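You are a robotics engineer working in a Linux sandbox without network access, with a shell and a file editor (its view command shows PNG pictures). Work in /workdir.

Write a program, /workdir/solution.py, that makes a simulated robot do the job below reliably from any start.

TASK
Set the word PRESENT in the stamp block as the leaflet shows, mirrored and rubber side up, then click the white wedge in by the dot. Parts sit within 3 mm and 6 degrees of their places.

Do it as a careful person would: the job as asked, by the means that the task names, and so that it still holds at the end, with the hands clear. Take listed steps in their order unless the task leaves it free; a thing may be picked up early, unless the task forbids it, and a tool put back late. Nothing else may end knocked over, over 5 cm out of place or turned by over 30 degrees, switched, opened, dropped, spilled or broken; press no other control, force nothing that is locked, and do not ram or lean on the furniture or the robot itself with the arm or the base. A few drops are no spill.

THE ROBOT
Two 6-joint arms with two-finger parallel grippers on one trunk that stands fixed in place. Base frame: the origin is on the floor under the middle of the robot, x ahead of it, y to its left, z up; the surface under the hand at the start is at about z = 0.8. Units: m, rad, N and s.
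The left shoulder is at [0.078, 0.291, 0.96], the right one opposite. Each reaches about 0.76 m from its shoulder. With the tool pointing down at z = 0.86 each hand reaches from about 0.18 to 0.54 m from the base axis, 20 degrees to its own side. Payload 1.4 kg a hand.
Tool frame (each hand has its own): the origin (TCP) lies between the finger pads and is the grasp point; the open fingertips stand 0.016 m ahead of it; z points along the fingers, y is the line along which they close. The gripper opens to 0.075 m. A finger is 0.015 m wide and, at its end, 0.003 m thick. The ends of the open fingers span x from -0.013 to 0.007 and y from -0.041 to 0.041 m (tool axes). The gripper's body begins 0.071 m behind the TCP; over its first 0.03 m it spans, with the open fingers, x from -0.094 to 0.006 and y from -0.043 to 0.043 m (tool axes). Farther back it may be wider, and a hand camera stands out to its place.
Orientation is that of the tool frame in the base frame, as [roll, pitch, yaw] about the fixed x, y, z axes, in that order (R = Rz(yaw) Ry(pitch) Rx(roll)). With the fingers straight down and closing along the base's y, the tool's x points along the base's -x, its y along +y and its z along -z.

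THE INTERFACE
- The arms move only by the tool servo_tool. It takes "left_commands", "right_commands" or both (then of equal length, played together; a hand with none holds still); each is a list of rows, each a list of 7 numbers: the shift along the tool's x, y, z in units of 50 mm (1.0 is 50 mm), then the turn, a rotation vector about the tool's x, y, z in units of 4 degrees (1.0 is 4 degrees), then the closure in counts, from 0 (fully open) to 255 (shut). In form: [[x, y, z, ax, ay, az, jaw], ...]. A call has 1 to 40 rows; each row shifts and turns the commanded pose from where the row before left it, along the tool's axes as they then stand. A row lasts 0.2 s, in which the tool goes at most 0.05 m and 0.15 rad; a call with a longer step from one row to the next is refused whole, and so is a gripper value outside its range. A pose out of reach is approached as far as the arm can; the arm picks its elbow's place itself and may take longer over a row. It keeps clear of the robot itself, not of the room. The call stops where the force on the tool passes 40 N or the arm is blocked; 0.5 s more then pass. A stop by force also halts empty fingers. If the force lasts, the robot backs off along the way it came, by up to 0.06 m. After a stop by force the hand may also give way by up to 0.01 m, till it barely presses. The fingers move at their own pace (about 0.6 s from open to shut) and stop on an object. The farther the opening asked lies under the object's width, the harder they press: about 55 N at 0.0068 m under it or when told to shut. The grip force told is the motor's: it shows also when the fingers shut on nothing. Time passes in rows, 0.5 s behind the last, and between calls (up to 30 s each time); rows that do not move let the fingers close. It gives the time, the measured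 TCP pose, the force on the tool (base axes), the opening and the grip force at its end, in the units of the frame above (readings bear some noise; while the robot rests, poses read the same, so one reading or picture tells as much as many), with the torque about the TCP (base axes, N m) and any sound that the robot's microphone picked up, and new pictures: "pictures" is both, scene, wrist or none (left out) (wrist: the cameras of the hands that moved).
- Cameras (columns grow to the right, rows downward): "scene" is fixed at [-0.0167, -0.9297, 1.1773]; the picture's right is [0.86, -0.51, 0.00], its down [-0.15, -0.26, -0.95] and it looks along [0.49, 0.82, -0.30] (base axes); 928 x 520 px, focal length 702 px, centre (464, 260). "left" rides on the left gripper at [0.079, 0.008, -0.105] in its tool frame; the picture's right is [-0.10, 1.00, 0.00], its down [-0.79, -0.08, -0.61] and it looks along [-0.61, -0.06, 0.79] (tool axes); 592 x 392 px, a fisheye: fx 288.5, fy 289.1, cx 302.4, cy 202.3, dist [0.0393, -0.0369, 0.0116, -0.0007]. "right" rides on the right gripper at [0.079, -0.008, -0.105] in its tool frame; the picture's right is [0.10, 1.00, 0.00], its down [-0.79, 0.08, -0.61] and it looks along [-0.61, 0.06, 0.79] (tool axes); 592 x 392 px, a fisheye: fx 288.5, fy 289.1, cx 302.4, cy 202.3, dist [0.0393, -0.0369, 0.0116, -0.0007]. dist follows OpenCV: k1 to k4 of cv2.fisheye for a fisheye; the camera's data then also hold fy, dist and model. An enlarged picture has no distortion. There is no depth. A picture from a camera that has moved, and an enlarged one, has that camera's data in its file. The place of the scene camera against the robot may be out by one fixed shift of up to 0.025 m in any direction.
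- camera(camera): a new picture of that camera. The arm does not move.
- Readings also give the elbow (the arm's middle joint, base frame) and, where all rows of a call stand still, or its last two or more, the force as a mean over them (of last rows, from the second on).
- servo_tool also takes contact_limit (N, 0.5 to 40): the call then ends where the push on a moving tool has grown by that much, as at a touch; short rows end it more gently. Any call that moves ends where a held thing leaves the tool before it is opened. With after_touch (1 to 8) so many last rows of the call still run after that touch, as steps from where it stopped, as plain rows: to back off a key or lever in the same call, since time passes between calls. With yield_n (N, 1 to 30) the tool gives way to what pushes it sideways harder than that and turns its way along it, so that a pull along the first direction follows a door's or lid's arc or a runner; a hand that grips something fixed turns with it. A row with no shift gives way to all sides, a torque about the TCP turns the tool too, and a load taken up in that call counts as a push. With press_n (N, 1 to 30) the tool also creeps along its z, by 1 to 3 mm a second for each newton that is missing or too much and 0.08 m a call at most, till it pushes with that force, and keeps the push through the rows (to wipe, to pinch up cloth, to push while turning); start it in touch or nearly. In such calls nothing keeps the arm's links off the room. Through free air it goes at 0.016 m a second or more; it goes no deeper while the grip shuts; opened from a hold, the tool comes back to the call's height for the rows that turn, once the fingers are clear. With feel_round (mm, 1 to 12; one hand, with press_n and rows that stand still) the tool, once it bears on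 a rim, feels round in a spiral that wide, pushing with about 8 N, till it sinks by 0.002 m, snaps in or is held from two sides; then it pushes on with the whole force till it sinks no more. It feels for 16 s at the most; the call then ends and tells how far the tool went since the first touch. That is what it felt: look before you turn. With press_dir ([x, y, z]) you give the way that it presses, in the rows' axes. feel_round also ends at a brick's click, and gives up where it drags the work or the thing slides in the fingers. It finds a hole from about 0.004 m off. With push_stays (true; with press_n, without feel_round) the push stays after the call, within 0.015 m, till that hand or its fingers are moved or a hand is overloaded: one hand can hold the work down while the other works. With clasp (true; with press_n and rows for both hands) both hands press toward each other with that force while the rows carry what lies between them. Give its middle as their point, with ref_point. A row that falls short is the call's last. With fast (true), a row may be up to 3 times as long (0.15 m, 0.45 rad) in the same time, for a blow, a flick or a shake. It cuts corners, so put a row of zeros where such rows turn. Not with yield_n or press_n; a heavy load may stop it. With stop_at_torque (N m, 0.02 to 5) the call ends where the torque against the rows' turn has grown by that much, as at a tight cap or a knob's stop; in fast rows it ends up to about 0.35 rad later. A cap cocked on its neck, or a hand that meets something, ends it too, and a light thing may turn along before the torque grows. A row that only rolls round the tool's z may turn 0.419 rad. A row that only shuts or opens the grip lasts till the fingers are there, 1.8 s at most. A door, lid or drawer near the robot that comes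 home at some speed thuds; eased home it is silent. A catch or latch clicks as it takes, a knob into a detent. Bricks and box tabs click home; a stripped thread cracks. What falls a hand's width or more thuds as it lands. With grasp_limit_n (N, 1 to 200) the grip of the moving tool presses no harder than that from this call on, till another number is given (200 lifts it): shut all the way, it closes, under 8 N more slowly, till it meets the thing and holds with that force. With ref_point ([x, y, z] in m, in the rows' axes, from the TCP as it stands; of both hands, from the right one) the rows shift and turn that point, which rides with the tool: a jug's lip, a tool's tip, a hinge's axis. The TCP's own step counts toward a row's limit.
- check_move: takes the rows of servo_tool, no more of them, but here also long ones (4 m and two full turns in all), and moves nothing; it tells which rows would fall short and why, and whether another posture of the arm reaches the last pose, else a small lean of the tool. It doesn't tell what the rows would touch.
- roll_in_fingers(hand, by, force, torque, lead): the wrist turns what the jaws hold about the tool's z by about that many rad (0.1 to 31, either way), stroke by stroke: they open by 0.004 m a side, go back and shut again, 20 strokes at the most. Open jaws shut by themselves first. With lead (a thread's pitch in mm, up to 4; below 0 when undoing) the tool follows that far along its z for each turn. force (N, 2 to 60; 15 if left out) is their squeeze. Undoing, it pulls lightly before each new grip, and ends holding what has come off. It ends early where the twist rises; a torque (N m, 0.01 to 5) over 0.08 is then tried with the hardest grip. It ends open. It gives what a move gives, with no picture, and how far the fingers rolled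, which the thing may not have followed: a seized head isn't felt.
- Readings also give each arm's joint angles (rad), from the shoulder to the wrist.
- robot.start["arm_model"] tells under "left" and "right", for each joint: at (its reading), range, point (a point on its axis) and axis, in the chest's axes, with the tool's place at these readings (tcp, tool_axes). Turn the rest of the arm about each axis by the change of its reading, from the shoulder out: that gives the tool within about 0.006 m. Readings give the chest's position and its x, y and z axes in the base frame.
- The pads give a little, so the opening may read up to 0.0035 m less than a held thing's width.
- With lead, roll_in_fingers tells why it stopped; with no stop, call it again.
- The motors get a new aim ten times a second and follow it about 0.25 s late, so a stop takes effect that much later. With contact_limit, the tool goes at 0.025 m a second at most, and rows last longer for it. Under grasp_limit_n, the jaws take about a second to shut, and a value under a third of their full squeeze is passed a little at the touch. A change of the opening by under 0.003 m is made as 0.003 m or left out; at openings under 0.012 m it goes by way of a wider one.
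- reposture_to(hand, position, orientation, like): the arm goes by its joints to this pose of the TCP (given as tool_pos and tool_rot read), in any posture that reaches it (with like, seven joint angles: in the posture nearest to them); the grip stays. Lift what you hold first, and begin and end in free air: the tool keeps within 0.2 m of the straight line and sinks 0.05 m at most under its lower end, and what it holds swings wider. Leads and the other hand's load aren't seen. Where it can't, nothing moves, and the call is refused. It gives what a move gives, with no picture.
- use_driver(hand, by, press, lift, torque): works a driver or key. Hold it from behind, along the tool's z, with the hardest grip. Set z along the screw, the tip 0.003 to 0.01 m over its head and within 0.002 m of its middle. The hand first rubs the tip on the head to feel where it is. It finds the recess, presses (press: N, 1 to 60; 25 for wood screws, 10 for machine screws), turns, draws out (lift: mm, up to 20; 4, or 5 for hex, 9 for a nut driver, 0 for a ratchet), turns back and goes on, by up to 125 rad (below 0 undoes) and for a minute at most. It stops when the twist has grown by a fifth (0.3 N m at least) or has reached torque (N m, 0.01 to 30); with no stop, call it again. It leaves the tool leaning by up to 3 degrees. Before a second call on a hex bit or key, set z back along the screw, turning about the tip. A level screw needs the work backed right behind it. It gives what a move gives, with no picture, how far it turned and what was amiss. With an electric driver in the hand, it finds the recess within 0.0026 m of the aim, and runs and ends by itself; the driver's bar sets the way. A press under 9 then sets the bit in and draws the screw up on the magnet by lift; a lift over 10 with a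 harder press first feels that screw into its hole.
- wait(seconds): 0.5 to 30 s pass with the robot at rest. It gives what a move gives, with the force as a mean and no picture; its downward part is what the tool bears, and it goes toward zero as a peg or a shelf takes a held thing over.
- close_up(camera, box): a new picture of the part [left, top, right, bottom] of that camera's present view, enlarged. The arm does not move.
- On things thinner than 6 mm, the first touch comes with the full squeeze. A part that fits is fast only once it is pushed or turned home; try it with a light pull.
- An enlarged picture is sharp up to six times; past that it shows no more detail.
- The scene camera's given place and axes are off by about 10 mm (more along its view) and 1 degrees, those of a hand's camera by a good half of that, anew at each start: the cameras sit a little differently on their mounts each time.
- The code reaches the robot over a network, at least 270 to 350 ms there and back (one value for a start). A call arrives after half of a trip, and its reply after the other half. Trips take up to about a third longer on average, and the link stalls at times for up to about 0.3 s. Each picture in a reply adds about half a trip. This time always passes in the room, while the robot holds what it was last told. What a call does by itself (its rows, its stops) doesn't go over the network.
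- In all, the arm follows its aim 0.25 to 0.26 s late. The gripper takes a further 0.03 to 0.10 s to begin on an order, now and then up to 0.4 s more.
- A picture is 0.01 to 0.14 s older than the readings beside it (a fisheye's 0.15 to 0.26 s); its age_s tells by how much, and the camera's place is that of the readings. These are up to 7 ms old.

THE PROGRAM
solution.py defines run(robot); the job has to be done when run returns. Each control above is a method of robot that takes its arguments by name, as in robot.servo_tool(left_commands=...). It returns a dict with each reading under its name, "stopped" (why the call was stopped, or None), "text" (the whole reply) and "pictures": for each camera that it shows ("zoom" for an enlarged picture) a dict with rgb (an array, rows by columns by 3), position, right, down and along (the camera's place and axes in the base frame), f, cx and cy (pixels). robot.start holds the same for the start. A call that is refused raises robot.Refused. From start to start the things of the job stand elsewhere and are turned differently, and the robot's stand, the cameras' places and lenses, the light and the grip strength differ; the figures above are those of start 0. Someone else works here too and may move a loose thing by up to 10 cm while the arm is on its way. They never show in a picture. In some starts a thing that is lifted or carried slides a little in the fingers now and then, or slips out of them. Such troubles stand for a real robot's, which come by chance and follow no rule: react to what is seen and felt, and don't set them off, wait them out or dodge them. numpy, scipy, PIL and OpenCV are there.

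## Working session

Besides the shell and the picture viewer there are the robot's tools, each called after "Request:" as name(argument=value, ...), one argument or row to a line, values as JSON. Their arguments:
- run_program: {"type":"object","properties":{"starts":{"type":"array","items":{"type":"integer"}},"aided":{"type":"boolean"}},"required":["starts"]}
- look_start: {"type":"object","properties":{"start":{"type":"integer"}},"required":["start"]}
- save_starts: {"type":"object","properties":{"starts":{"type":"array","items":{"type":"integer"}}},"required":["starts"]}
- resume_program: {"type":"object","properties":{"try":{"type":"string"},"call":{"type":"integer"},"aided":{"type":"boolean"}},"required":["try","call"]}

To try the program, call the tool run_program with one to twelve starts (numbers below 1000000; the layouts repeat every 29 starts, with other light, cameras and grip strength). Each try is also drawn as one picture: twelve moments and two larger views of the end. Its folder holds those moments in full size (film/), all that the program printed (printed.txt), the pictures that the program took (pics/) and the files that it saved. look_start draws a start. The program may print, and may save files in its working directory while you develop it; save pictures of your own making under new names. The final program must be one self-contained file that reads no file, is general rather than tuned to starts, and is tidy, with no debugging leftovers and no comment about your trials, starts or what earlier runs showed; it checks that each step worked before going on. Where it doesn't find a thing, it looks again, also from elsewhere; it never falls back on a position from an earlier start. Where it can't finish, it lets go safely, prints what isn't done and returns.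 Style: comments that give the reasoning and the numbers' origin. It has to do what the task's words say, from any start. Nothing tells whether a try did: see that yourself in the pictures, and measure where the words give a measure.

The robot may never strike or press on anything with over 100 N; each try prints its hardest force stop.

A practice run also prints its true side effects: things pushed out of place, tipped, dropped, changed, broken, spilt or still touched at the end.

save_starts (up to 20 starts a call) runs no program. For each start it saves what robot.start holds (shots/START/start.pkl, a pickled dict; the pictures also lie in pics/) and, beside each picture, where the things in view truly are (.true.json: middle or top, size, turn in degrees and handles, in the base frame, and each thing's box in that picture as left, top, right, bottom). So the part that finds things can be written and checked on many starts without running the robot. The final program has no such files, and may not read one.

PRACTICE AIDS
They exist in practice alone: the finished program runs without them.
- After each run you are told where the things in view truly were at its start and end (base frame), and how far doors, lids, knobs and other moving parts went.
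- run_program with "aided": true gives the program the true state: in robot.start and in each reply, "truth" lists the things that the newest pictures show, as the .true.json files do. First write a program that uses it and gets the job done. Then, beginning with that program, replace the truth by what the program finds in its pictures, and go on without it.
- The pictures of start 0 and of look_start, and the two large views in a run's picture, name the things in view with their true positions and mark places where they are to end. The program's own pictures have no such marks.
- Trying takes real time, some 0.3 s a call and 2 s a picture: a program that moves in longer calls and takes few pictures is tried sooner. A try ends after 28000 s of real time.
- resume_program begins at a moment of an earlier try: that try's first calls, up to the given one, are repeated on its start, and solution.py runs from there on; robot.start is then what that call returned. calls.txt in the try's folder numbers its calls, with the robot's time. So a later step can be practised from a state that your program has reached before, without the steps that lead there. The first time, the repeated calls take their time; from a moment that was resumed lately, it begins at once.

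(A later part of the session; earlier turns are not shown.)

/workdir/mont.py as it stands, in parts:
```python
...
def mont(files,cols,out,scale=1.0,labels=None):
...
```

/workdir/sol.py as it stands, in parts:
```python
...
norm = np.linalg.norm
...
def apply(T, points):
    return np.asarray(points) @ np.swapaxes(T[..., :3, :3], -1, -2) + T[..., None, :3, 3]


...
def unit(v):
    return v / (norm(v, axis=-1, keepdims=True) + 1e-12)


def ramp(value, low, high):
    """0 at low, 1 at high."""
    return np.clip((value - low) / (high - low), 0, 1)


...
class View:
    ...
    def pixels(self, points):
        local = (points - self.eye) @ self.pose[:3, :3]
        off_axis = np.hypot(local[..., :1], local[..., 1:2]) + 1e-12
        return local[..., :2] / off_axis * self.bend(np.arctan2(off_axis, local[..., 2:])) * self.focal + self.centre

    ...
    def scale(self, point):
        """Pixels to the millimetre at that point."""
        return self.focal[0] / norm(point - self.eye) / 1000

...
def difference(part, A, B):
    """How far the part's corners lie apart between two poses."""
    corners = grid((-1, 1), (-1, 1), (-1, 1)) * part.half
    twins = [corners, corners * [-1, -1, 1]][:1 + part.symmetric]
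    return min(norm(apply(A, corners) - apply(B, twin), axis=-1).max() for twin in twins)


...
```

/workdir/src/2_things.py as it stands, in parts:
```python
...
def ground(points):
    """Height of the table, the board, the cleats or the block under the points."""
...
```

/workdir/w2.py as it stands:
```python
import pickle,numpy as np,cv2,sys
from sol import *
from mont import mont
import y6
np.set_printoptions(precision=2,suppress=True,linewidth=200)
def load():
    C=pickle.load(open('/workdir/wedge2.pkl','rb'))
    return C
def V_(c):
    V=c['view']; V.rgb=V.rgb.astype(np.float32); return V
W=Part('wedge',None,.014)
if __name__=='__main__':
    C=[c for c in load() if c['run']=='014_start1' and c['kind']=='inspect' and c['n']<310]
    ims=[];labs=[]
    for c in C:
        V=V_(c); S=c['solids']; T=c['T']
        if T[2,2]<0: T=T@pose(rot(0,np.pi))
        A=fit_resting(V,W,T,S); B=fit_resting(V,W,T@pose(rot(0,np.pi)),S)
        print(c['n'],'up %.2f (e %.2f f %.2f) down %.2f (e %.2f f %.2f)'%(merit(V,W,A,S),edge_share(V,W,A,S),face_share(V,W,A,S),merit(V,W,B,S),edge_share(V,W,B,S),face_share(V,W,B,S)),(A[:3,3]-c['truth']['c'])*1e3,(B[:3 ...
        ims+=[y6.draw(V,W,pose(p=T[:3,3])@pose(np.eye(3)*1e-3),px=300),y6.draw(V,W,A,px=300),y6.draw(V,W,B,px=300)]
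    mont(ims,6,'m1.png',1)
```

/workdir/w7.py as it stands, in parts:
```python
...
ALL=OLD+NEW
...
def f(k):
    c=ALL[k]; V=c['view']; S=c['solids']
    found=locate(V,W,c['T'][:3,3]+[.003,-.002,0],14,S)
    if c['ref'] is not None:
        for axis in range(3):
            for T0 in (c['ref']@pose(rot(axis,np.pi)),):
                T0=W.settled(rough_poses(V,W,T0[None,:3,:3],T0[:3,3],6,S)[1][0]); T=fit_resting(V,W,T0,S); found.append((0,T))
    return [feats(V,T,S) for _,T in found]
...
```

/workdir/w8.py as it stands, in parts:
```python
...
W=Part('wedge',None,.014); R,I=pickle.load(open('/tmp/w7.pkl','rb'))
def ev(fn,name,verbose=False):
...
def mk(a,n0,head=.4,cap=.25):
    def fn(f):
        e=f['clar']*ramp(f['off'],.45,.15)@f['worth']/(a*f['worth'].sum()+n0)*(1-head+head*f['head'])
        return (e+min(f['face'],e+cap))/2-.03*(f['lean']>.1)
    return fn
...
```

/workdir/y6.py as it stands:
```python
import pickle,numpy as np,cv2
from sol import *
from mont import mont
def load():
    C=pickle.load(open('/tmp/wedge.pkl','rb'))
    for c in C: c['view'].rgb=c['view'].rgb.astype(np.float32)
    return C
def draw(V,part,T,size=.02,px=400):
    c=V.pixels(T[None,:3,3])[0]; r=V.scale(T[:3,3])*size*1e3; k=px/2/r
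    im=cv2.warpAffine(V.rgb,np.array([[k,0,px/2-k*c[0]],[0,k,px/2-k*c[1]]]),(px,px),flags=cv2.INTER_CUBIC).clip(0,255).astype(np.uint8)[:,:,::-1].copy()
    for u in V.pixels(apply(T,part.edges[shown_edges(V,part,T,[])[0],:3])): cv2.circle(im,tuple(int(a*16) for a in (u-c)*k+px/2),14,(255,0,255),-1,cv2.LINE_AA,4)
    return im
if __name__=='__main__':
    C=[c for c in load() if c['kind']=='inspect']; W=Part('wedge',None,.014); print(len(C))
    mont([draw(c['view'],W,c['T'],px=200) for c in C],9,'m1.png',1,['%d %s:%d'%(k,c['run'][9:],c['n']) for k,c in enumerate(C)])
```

View /workdir/m1.png

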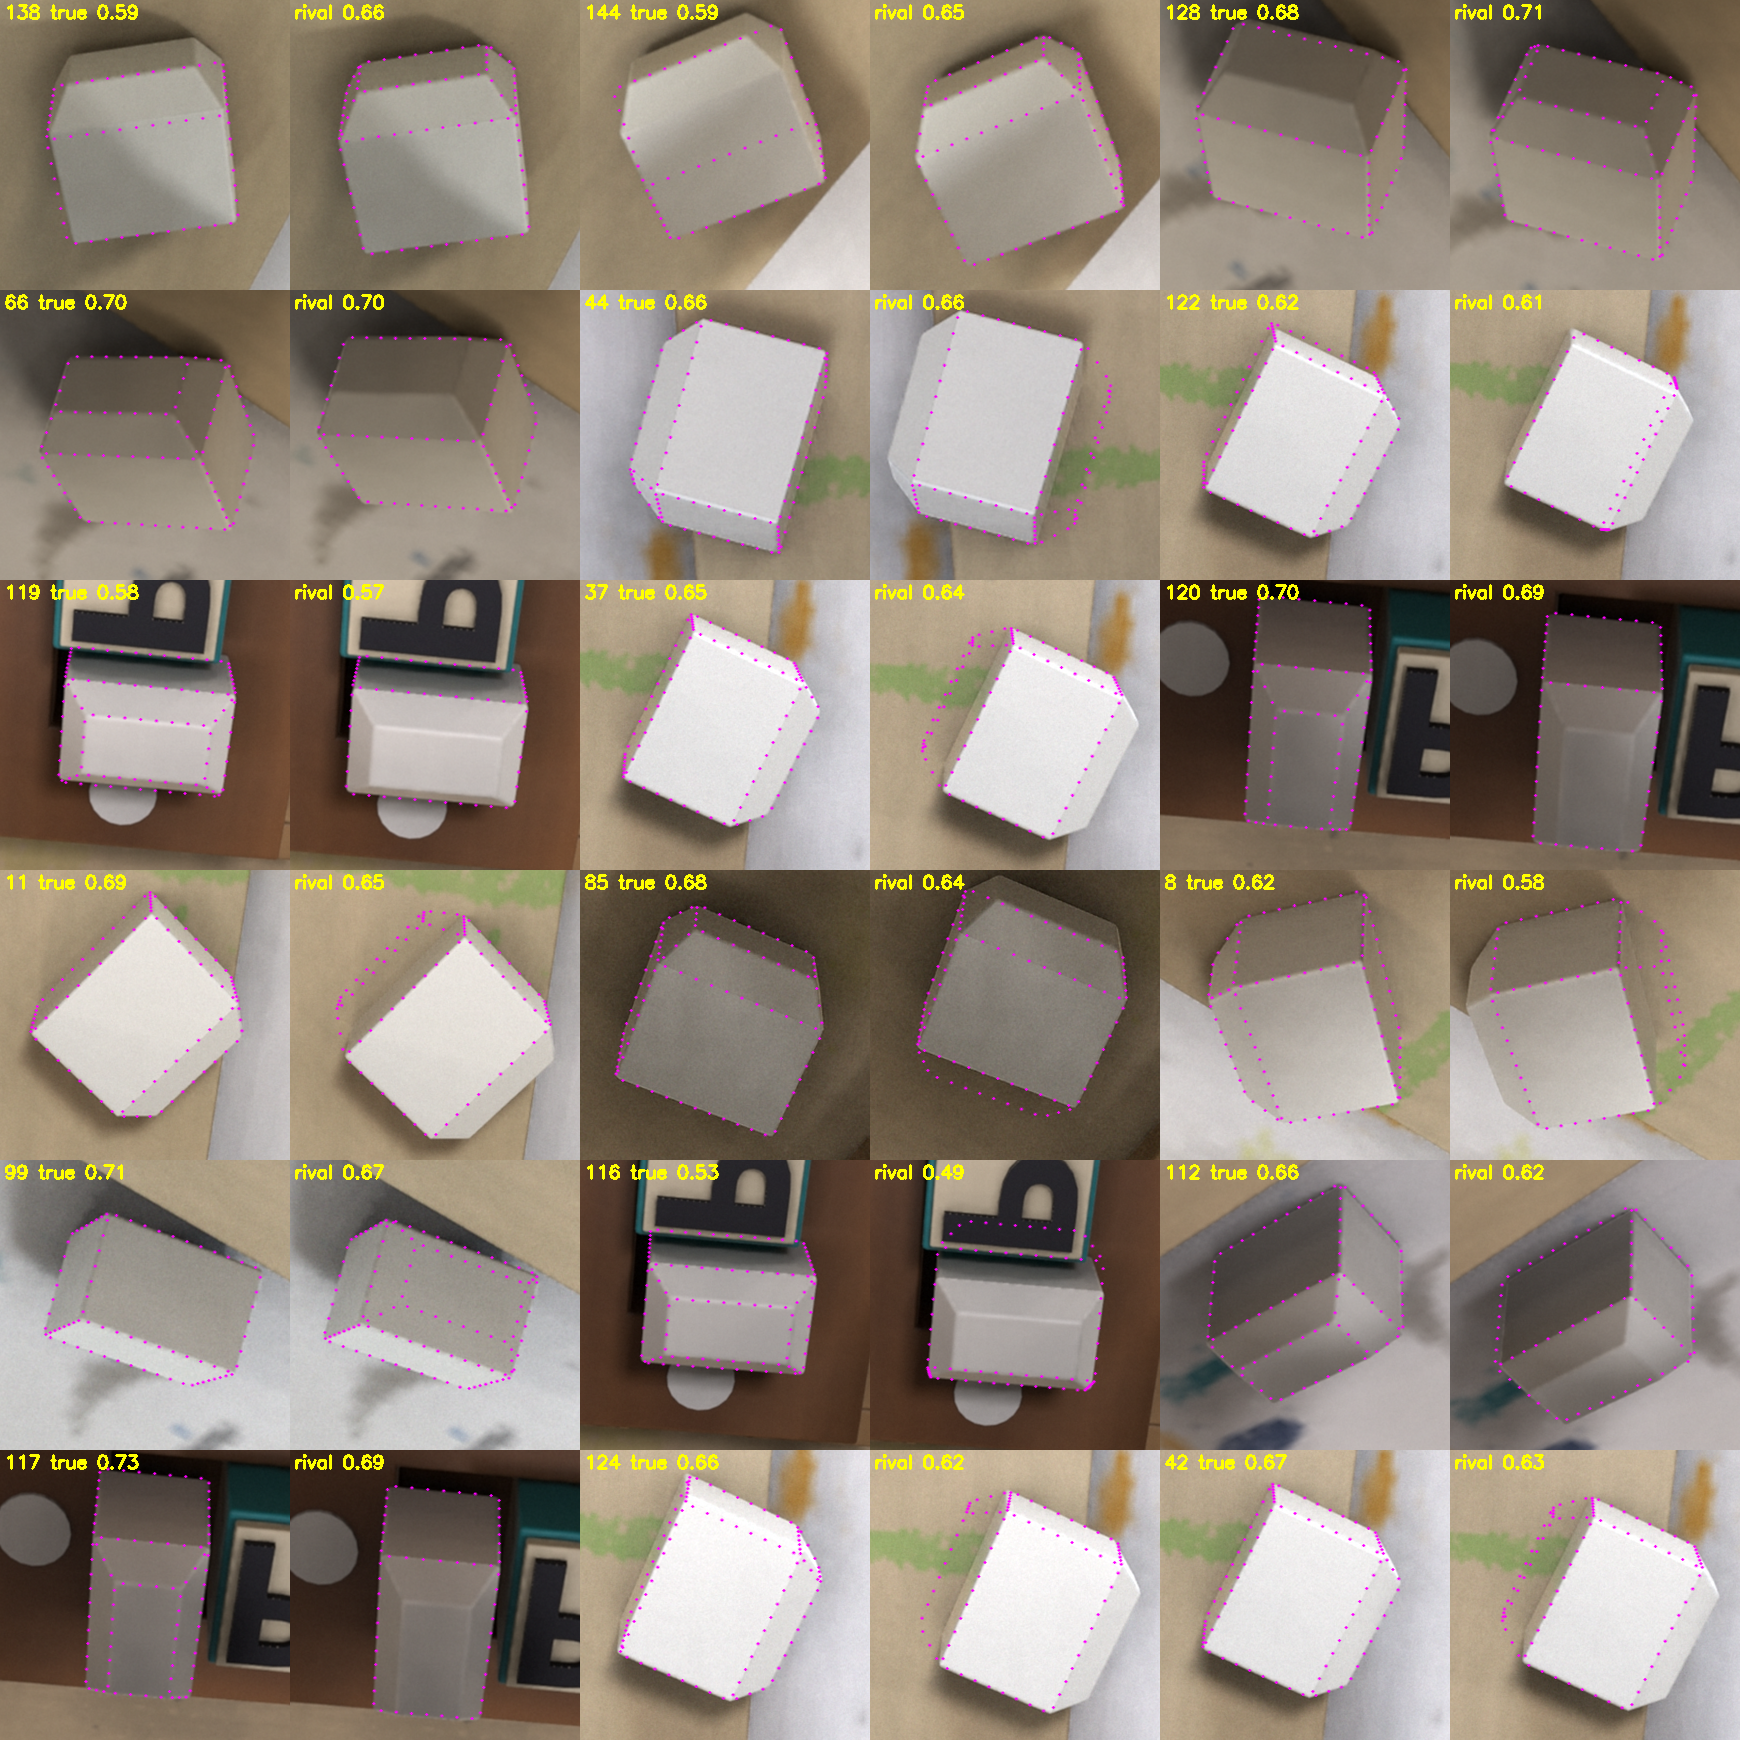

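```bash
cd /workdir; cat > w10.py <<'EOF'
from w7 import *
import w8
fn=w8.mk(.5,40,.3); ims=[];labs=[]
def draw(V,f,size=.019,px=450):
    T=f['T']; c=V.pixels(T[None,:3,3])[0]; k=px/2/(V.scale(T[:3,3])*size*1e3)
    im=cv2.warpAffine(V.rgb,np.array([[k,0,px/2-k*c[0]],[0,k,px/2-k*c[1]]]),(px,px),flags=cv2.INTER_CUBIC).clip(0,255).astype(np.uint8)[:,:,::-1].copy()
    for u,o,cl,w in zip(V.pixels(apply(T,W.edges[f['shown'],:3])),f['off'],f['clar'],f['worth']):
        col=(0,200,0) if cl*ramp(o,.45,.15)>.6 else (255,0,0) if cl>.6 else (0,0,255)
        cv2.circle(im,tuple(int(a*16) for a in (u-c)*k+px/2),int(12+30*w),col,-1,cv2.LINE_AA,4)
    return im
for k in map(int,sys.argv[1:]):
    r=w8.R[k]; i=w8.I[k]
    s=np.array([fn(f) for f in r]); a=s.argmax(); d=np.array([difference(W,f['T'],r[a]['T']) for f in r]); b=np.where(d>.005,s,-1).argmax()
    V=ALL[k]['view']; ims+=[draw(V,r[a]),draw(V,r[b])]; labs+=['%d %.2f f%.2f'%(k,s[a],r[a]['face']),'%.2f f%.2f'%(s[b],r[b]['face'])]
mont(ims,4,'m1.png',1,labs)
EOF
python3 w10.py 44 37 11 85 8 99 120 66
```

```text
(no output)
```

View /workdir/m1.png

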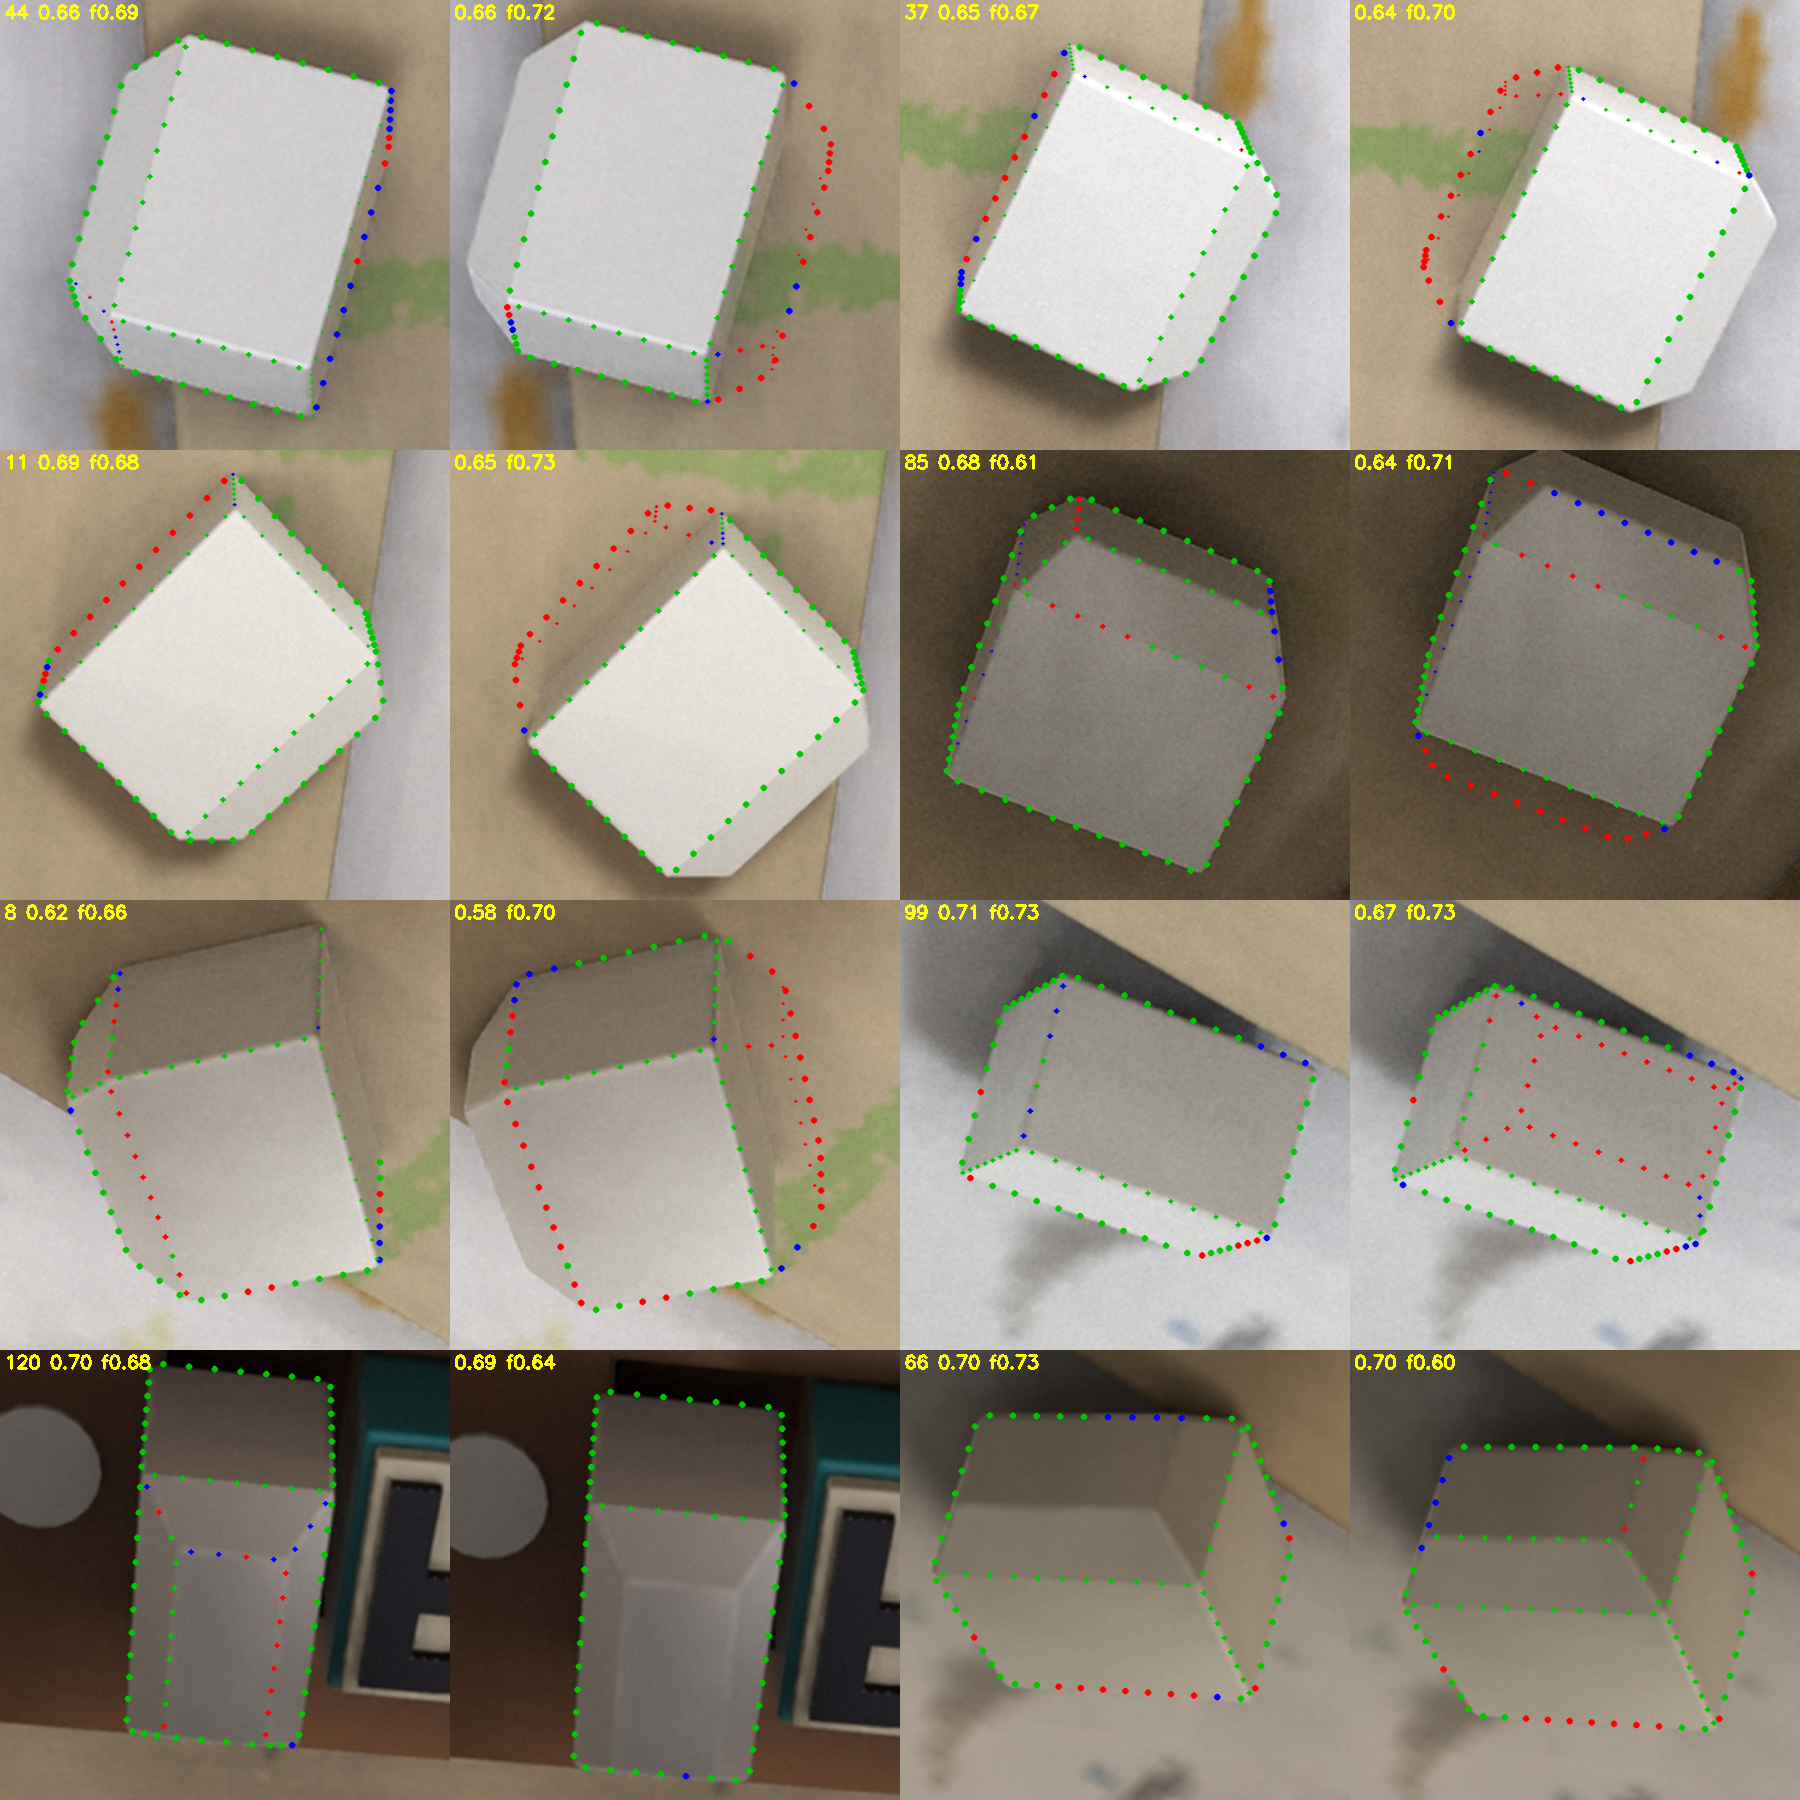

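```bash
cd /workdir; cat > w11.py <<'EOF'
from w7 import *
import w8
fn=w8.mk(.5,40,.3)
R,I=w8.R,w8.I
for k,r in enumerate(R):
    V=ALL[k]['view']
    for f in r:
        T=f['T']; e=W.edges[f['shown']]; P=apply(T,e[:,:3]); d=e[:,3:]@T[:3,:3].T
        f['len']=norm(np.cross(d,unit(P-V.eye)),axis=1); f['gnd']=P[:,2]-ground(P)<.0012; f['scale']=V.scale(T[:3,3])
    if k in(138,144,128,123,125,126,121): I[k]['ref']=r[int(np.argmax([fn(f) for f in r]))]['T']
pickle.dump((R,I),open('/tmp/w7.pkl','wb'))
EOF
python3 w11.py; python3 w10.py 138 144 128 123 125 126 121 122; cat > w12.py <<'EOF'
from w8 import *
from scipy.optimize import minimize
def F(f,L=1):
    w=f['worth']*(f['len'] if L else 1); hit=f['clar']*ramp(f['off'],.45,.15); near=f['clar']*(1-ramp(f['off'],.45,.15)); miss=1-f['clar']; b,g=f['border'],f['gnd']
    return np.array([hit@(w*b),hit@(w*~b),near@(w*b),near@(w*~b),miss@(w*b*~g),miss@(w*b*g),miss@(w*~b),f['face']*20,f['head']*20,10*(f['lean']>.1)])
for L in(0,1):
    D=[]
    for r,i in zip(R,I):
        if i['ref'] is None: continue
        d=np.array([difference(W,f['T'],i['ref']) for f in r]); X=np.array([F(f,L) for f in r])
        if (d<.0045).any(): D.append((X[d<.0045],X[d>.0065]))
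    def loss(w): return sum(np.log1p(np.exp((b@w)-(a@w).max()).sum()) for a,b in D)+8*w@w
    w=minimize(loss,np.zeros(10)+.01,method='Powell').x; print(L,w/w[0],loss(w)); print(np.sort([((a@w).max()-(b@w).max())/w[0] for a,b in D])[:15])
EOF
python3 w12.py
```

```text
0 [ 1.    1.07 -0.24  0.06 -0.77  0.16 -0.67  0.23  0.25 -0.97] 4.595918854125206
[ 4.85  6.16  7.06  8.12 10.15 10.47 10.72 10.86 11.76 12.47 13.59 13.66 13.83 14.24 15.34]
1 [ 1.    1.12 -0.49 -0.01 -0.92  0.07 -0.64  0.31  0.2  -1.01] 6.343830825634249
[ 2.88  2.9   3.78  7.38  8.52  9.32  9.49 10.17 10.68 10.72 11.19 11.33 11.64 12.42 12.77]
```

View /workdir/m1.png

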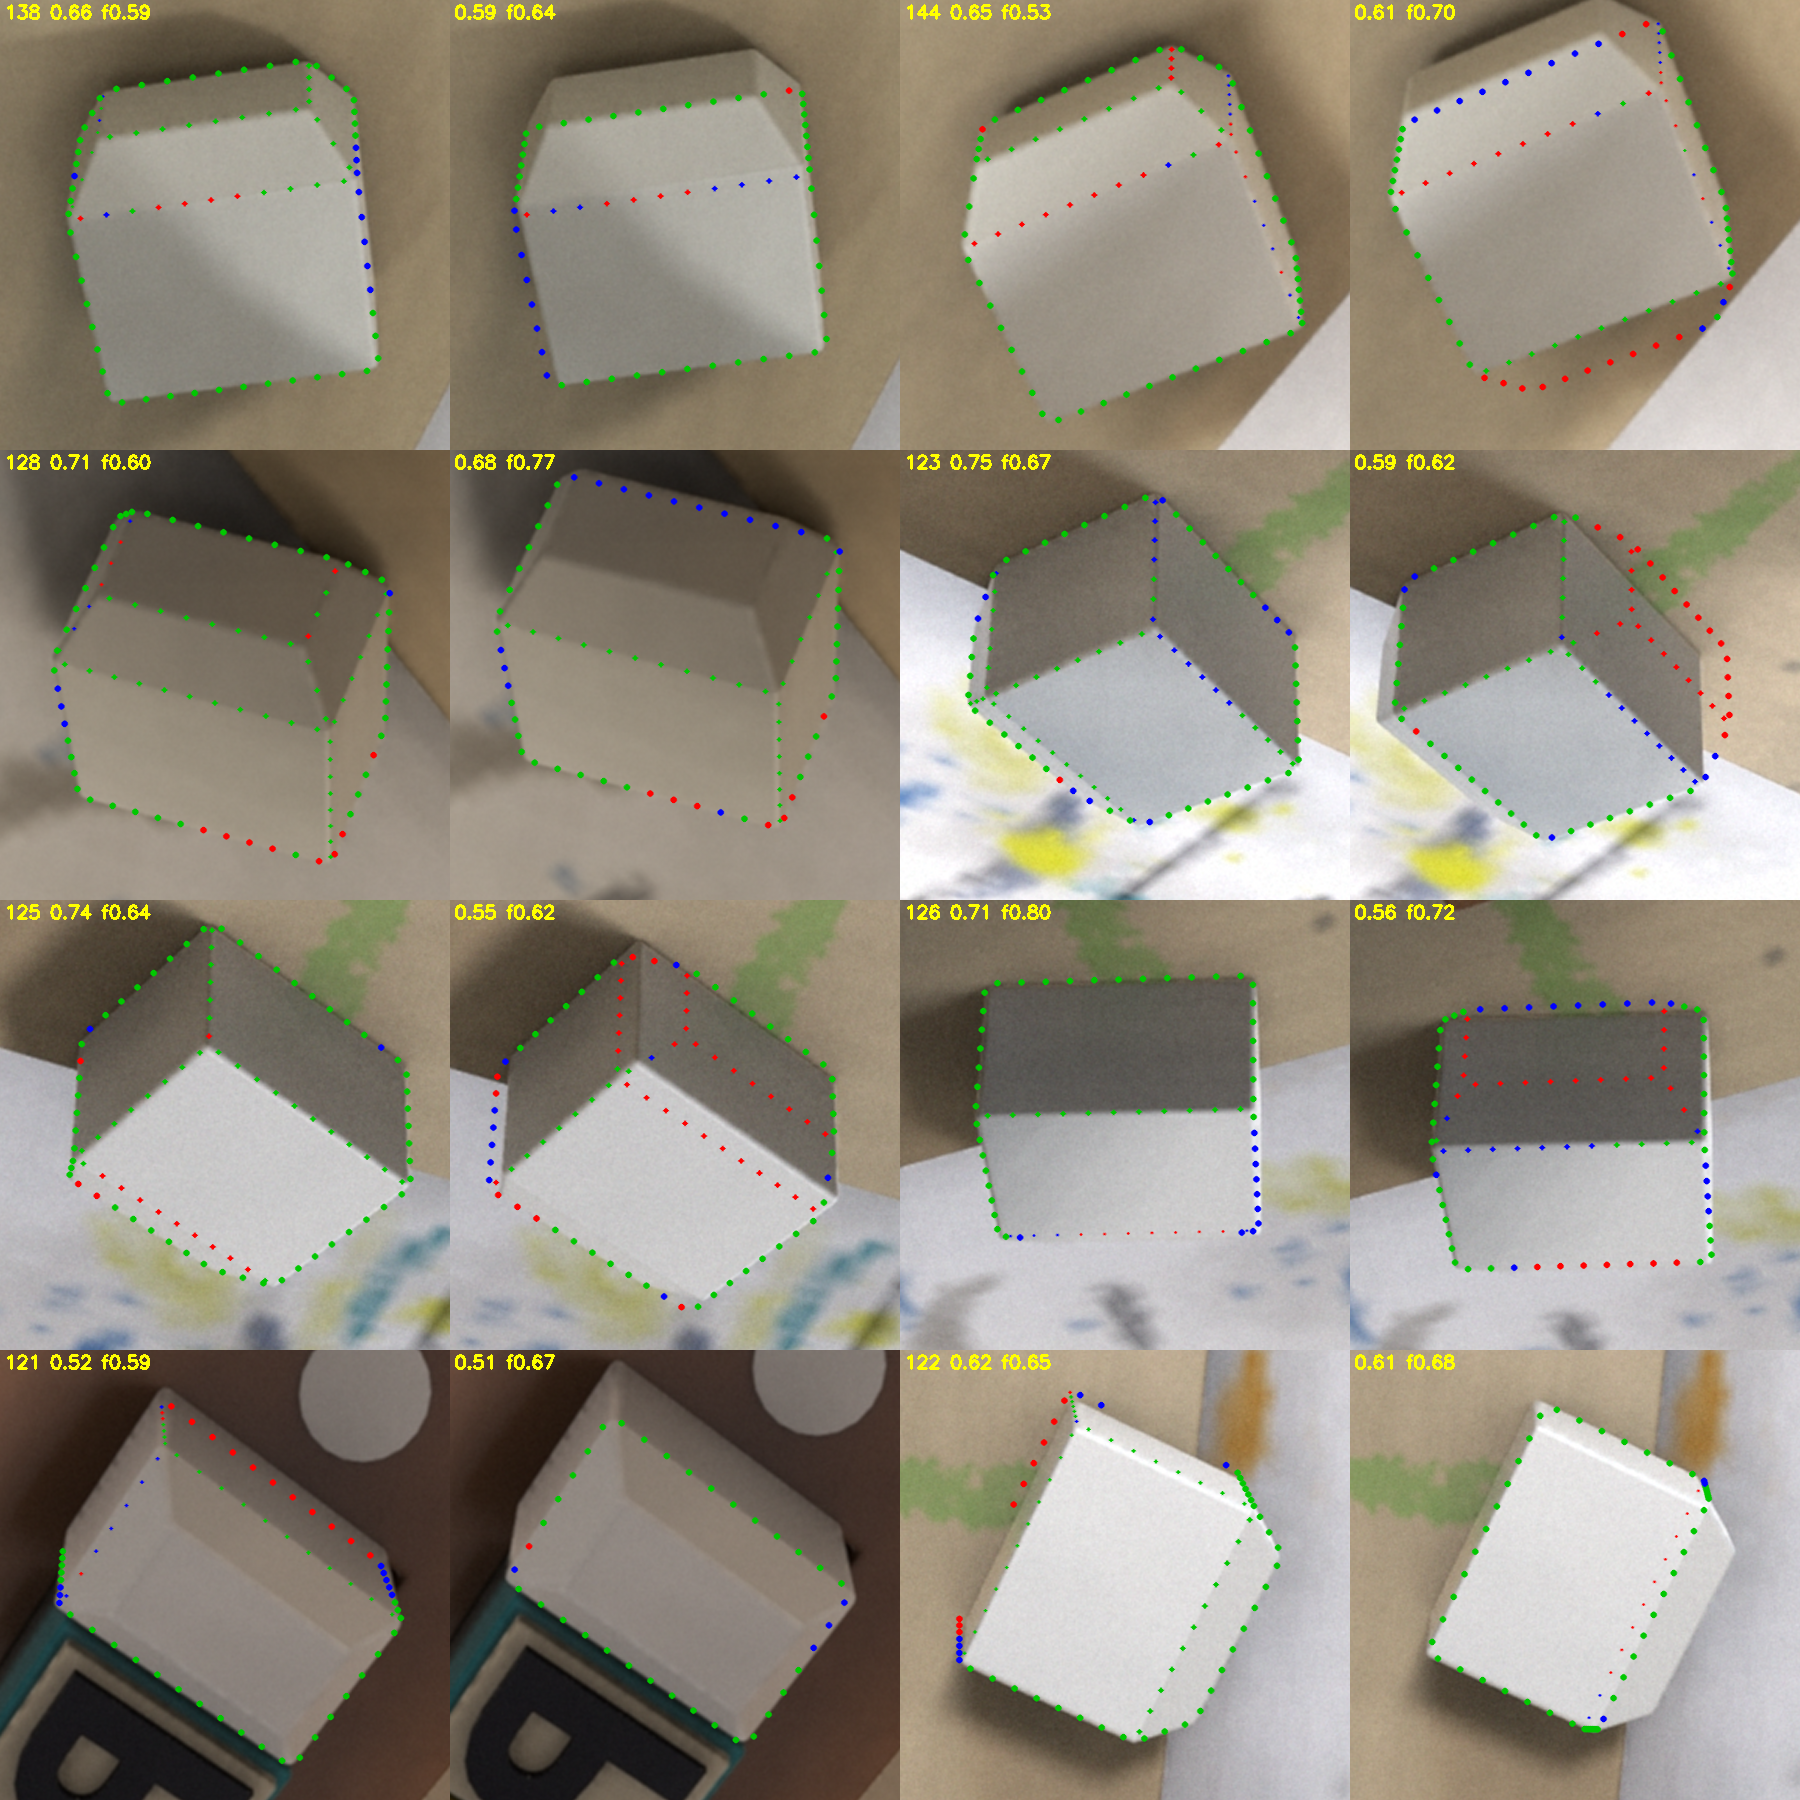

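```bash
cd /workdir; cat > w13.py <<'EOF'
from w8 import *
def E(f,m=.7):
    return (f['clar']*ramp(f['off'],.45,.15)-m*(1-f['clar'])*~f['gnd'])@f['worth']
if __name__=='__main__':
  for m in(.5,.7,1):
    for a,n0 in((0,140),(.5,105),(1,70)):
        ev(lambda f:.33+E(f,m)/(a*f['worth'].sum()+n0)-.03*(f['lean']>.1),'%g %g %g'%(m,a,n0))
  ev(lambda f:.33+E(f)/140-.03*(f['lean']>.1),'',True)
EOF
python3 w13.py
```

```text
0.5 0 140              true min 0.52 10% 0.64 med 0.77 | false max 0.51 90% 0.48 | margin min -0.01 10% 0.07 med 0.16 <.08: 13/118 | ud [0.12 0.15 0.12 0.19 0.17 0.22 0.1  0.07 0.07 0.1  0.04 0.03] missed []
0.5 0.5 105            true min 0.53 10% 0.65 med 0.76 | false max 0.50 90% 0.48 | margin min -0.02 10% 0.07 med 0.17 <.08: 15/118 | ud [0.1  0.11 0.1  0.15 0.13 0.18 0.07 0.04 0.04 0.05 0.   0.03] missed []
0.5 1 70               true min 0.55 10% 0.66 med 0.76 | false max 0.50 90% 0.48 | margin min -0.04 10% 0.06 med 0.17 <.08: 19/118 | ud [ 0.08  0.08  0.08  0.13  0.1   0.14  0.03  0.   -0.    0.01 -0.03  0.04] missed []
0.7 0 140              true min 0.51 10% 0.63 med 0.76 | false max 0.48 90% 0.45 | margin min -0.01 10% 0.09 med 0.18 <.08: 10/118 | ud [0.12 0.15 0.12 0.18 0.15 0.22 0.1  0.07 0.06 0.09 0.03 0.04] missed []
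0.7 0.5 105            true min 0.52 10% 0.64 med 0.76 | false max 0.47 90% 0.46 | margin min -0.02 10% 0.07 med 0.18 <.08: 15/118 | ud [ 0.1   0.11  0.1   0.14  0.12  0.17  0.07  0.03  0.03  0.05 -0.01  0.04] missed []
0.7 1 70               true min 0.53 10% 0.65 med 0.75 | false max 0.47 90% 0.46 | margin min -0.04 10% 0.06 med 0.19 <.08: 18/118 | ud [ 0.08  0.08  0.08  0.12  0.08  0.13  0.03 -0.01 -0.02  0.   -0.04  0.05] missed []
1 0 140                true min 0.49 10% 0.62 med 0.75 | false max 0.45 90% 0.41 | margin min -0.01 10% 0.09 med 0.20 <.08: 10/118 | ud [0.13 0.15 0.12 0.16 0.13 0.21 0.1  0.05 0.04 0.09 0.01 0.05] missed []
1 0.5 105              true min 0.49 10% 0.62 med 0.75 | false max 0.44 90% 0.42 | margin min -0.03 10% 0.07 med 0.21 <.08: 15/118 | ud [ 0.1   0.12  0.1   0.13  0.1   0.17  0.07  0.02  0.01  0.04 -0.02  0.05] missed []
1 1 70                 true min 0.51 10% 0.64 med 0.75 | false max 0.44 90% 0.42 | margin min -0.06 10% 0.06 med 0.21 <.08: 17/118 | ud [ 0.08  0.08  0.08  0.1   0.07  0.12  0.03 -0.02 -0.04 -0.   -0.06  0.06] missed []
    36 011_start14 445 0 0.57 0.57
    120 014_start1 362 180 0.76 0.73
    121 014_start1 365 180 0.51 0.47
    122 014_start18 360 90 0.64 0.65
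                       true min 0.51 10% 0.63 med 0.76 | false max 0.48 90% 0.45 | margin min -0.01 10% 0.09 med 0.18 <.08: 10/118 | ud [0.12 0.15 0.12 0.18 0.15 0.22 0.1  0.07 0.06 0.09 0.03 0.04] missed []
```

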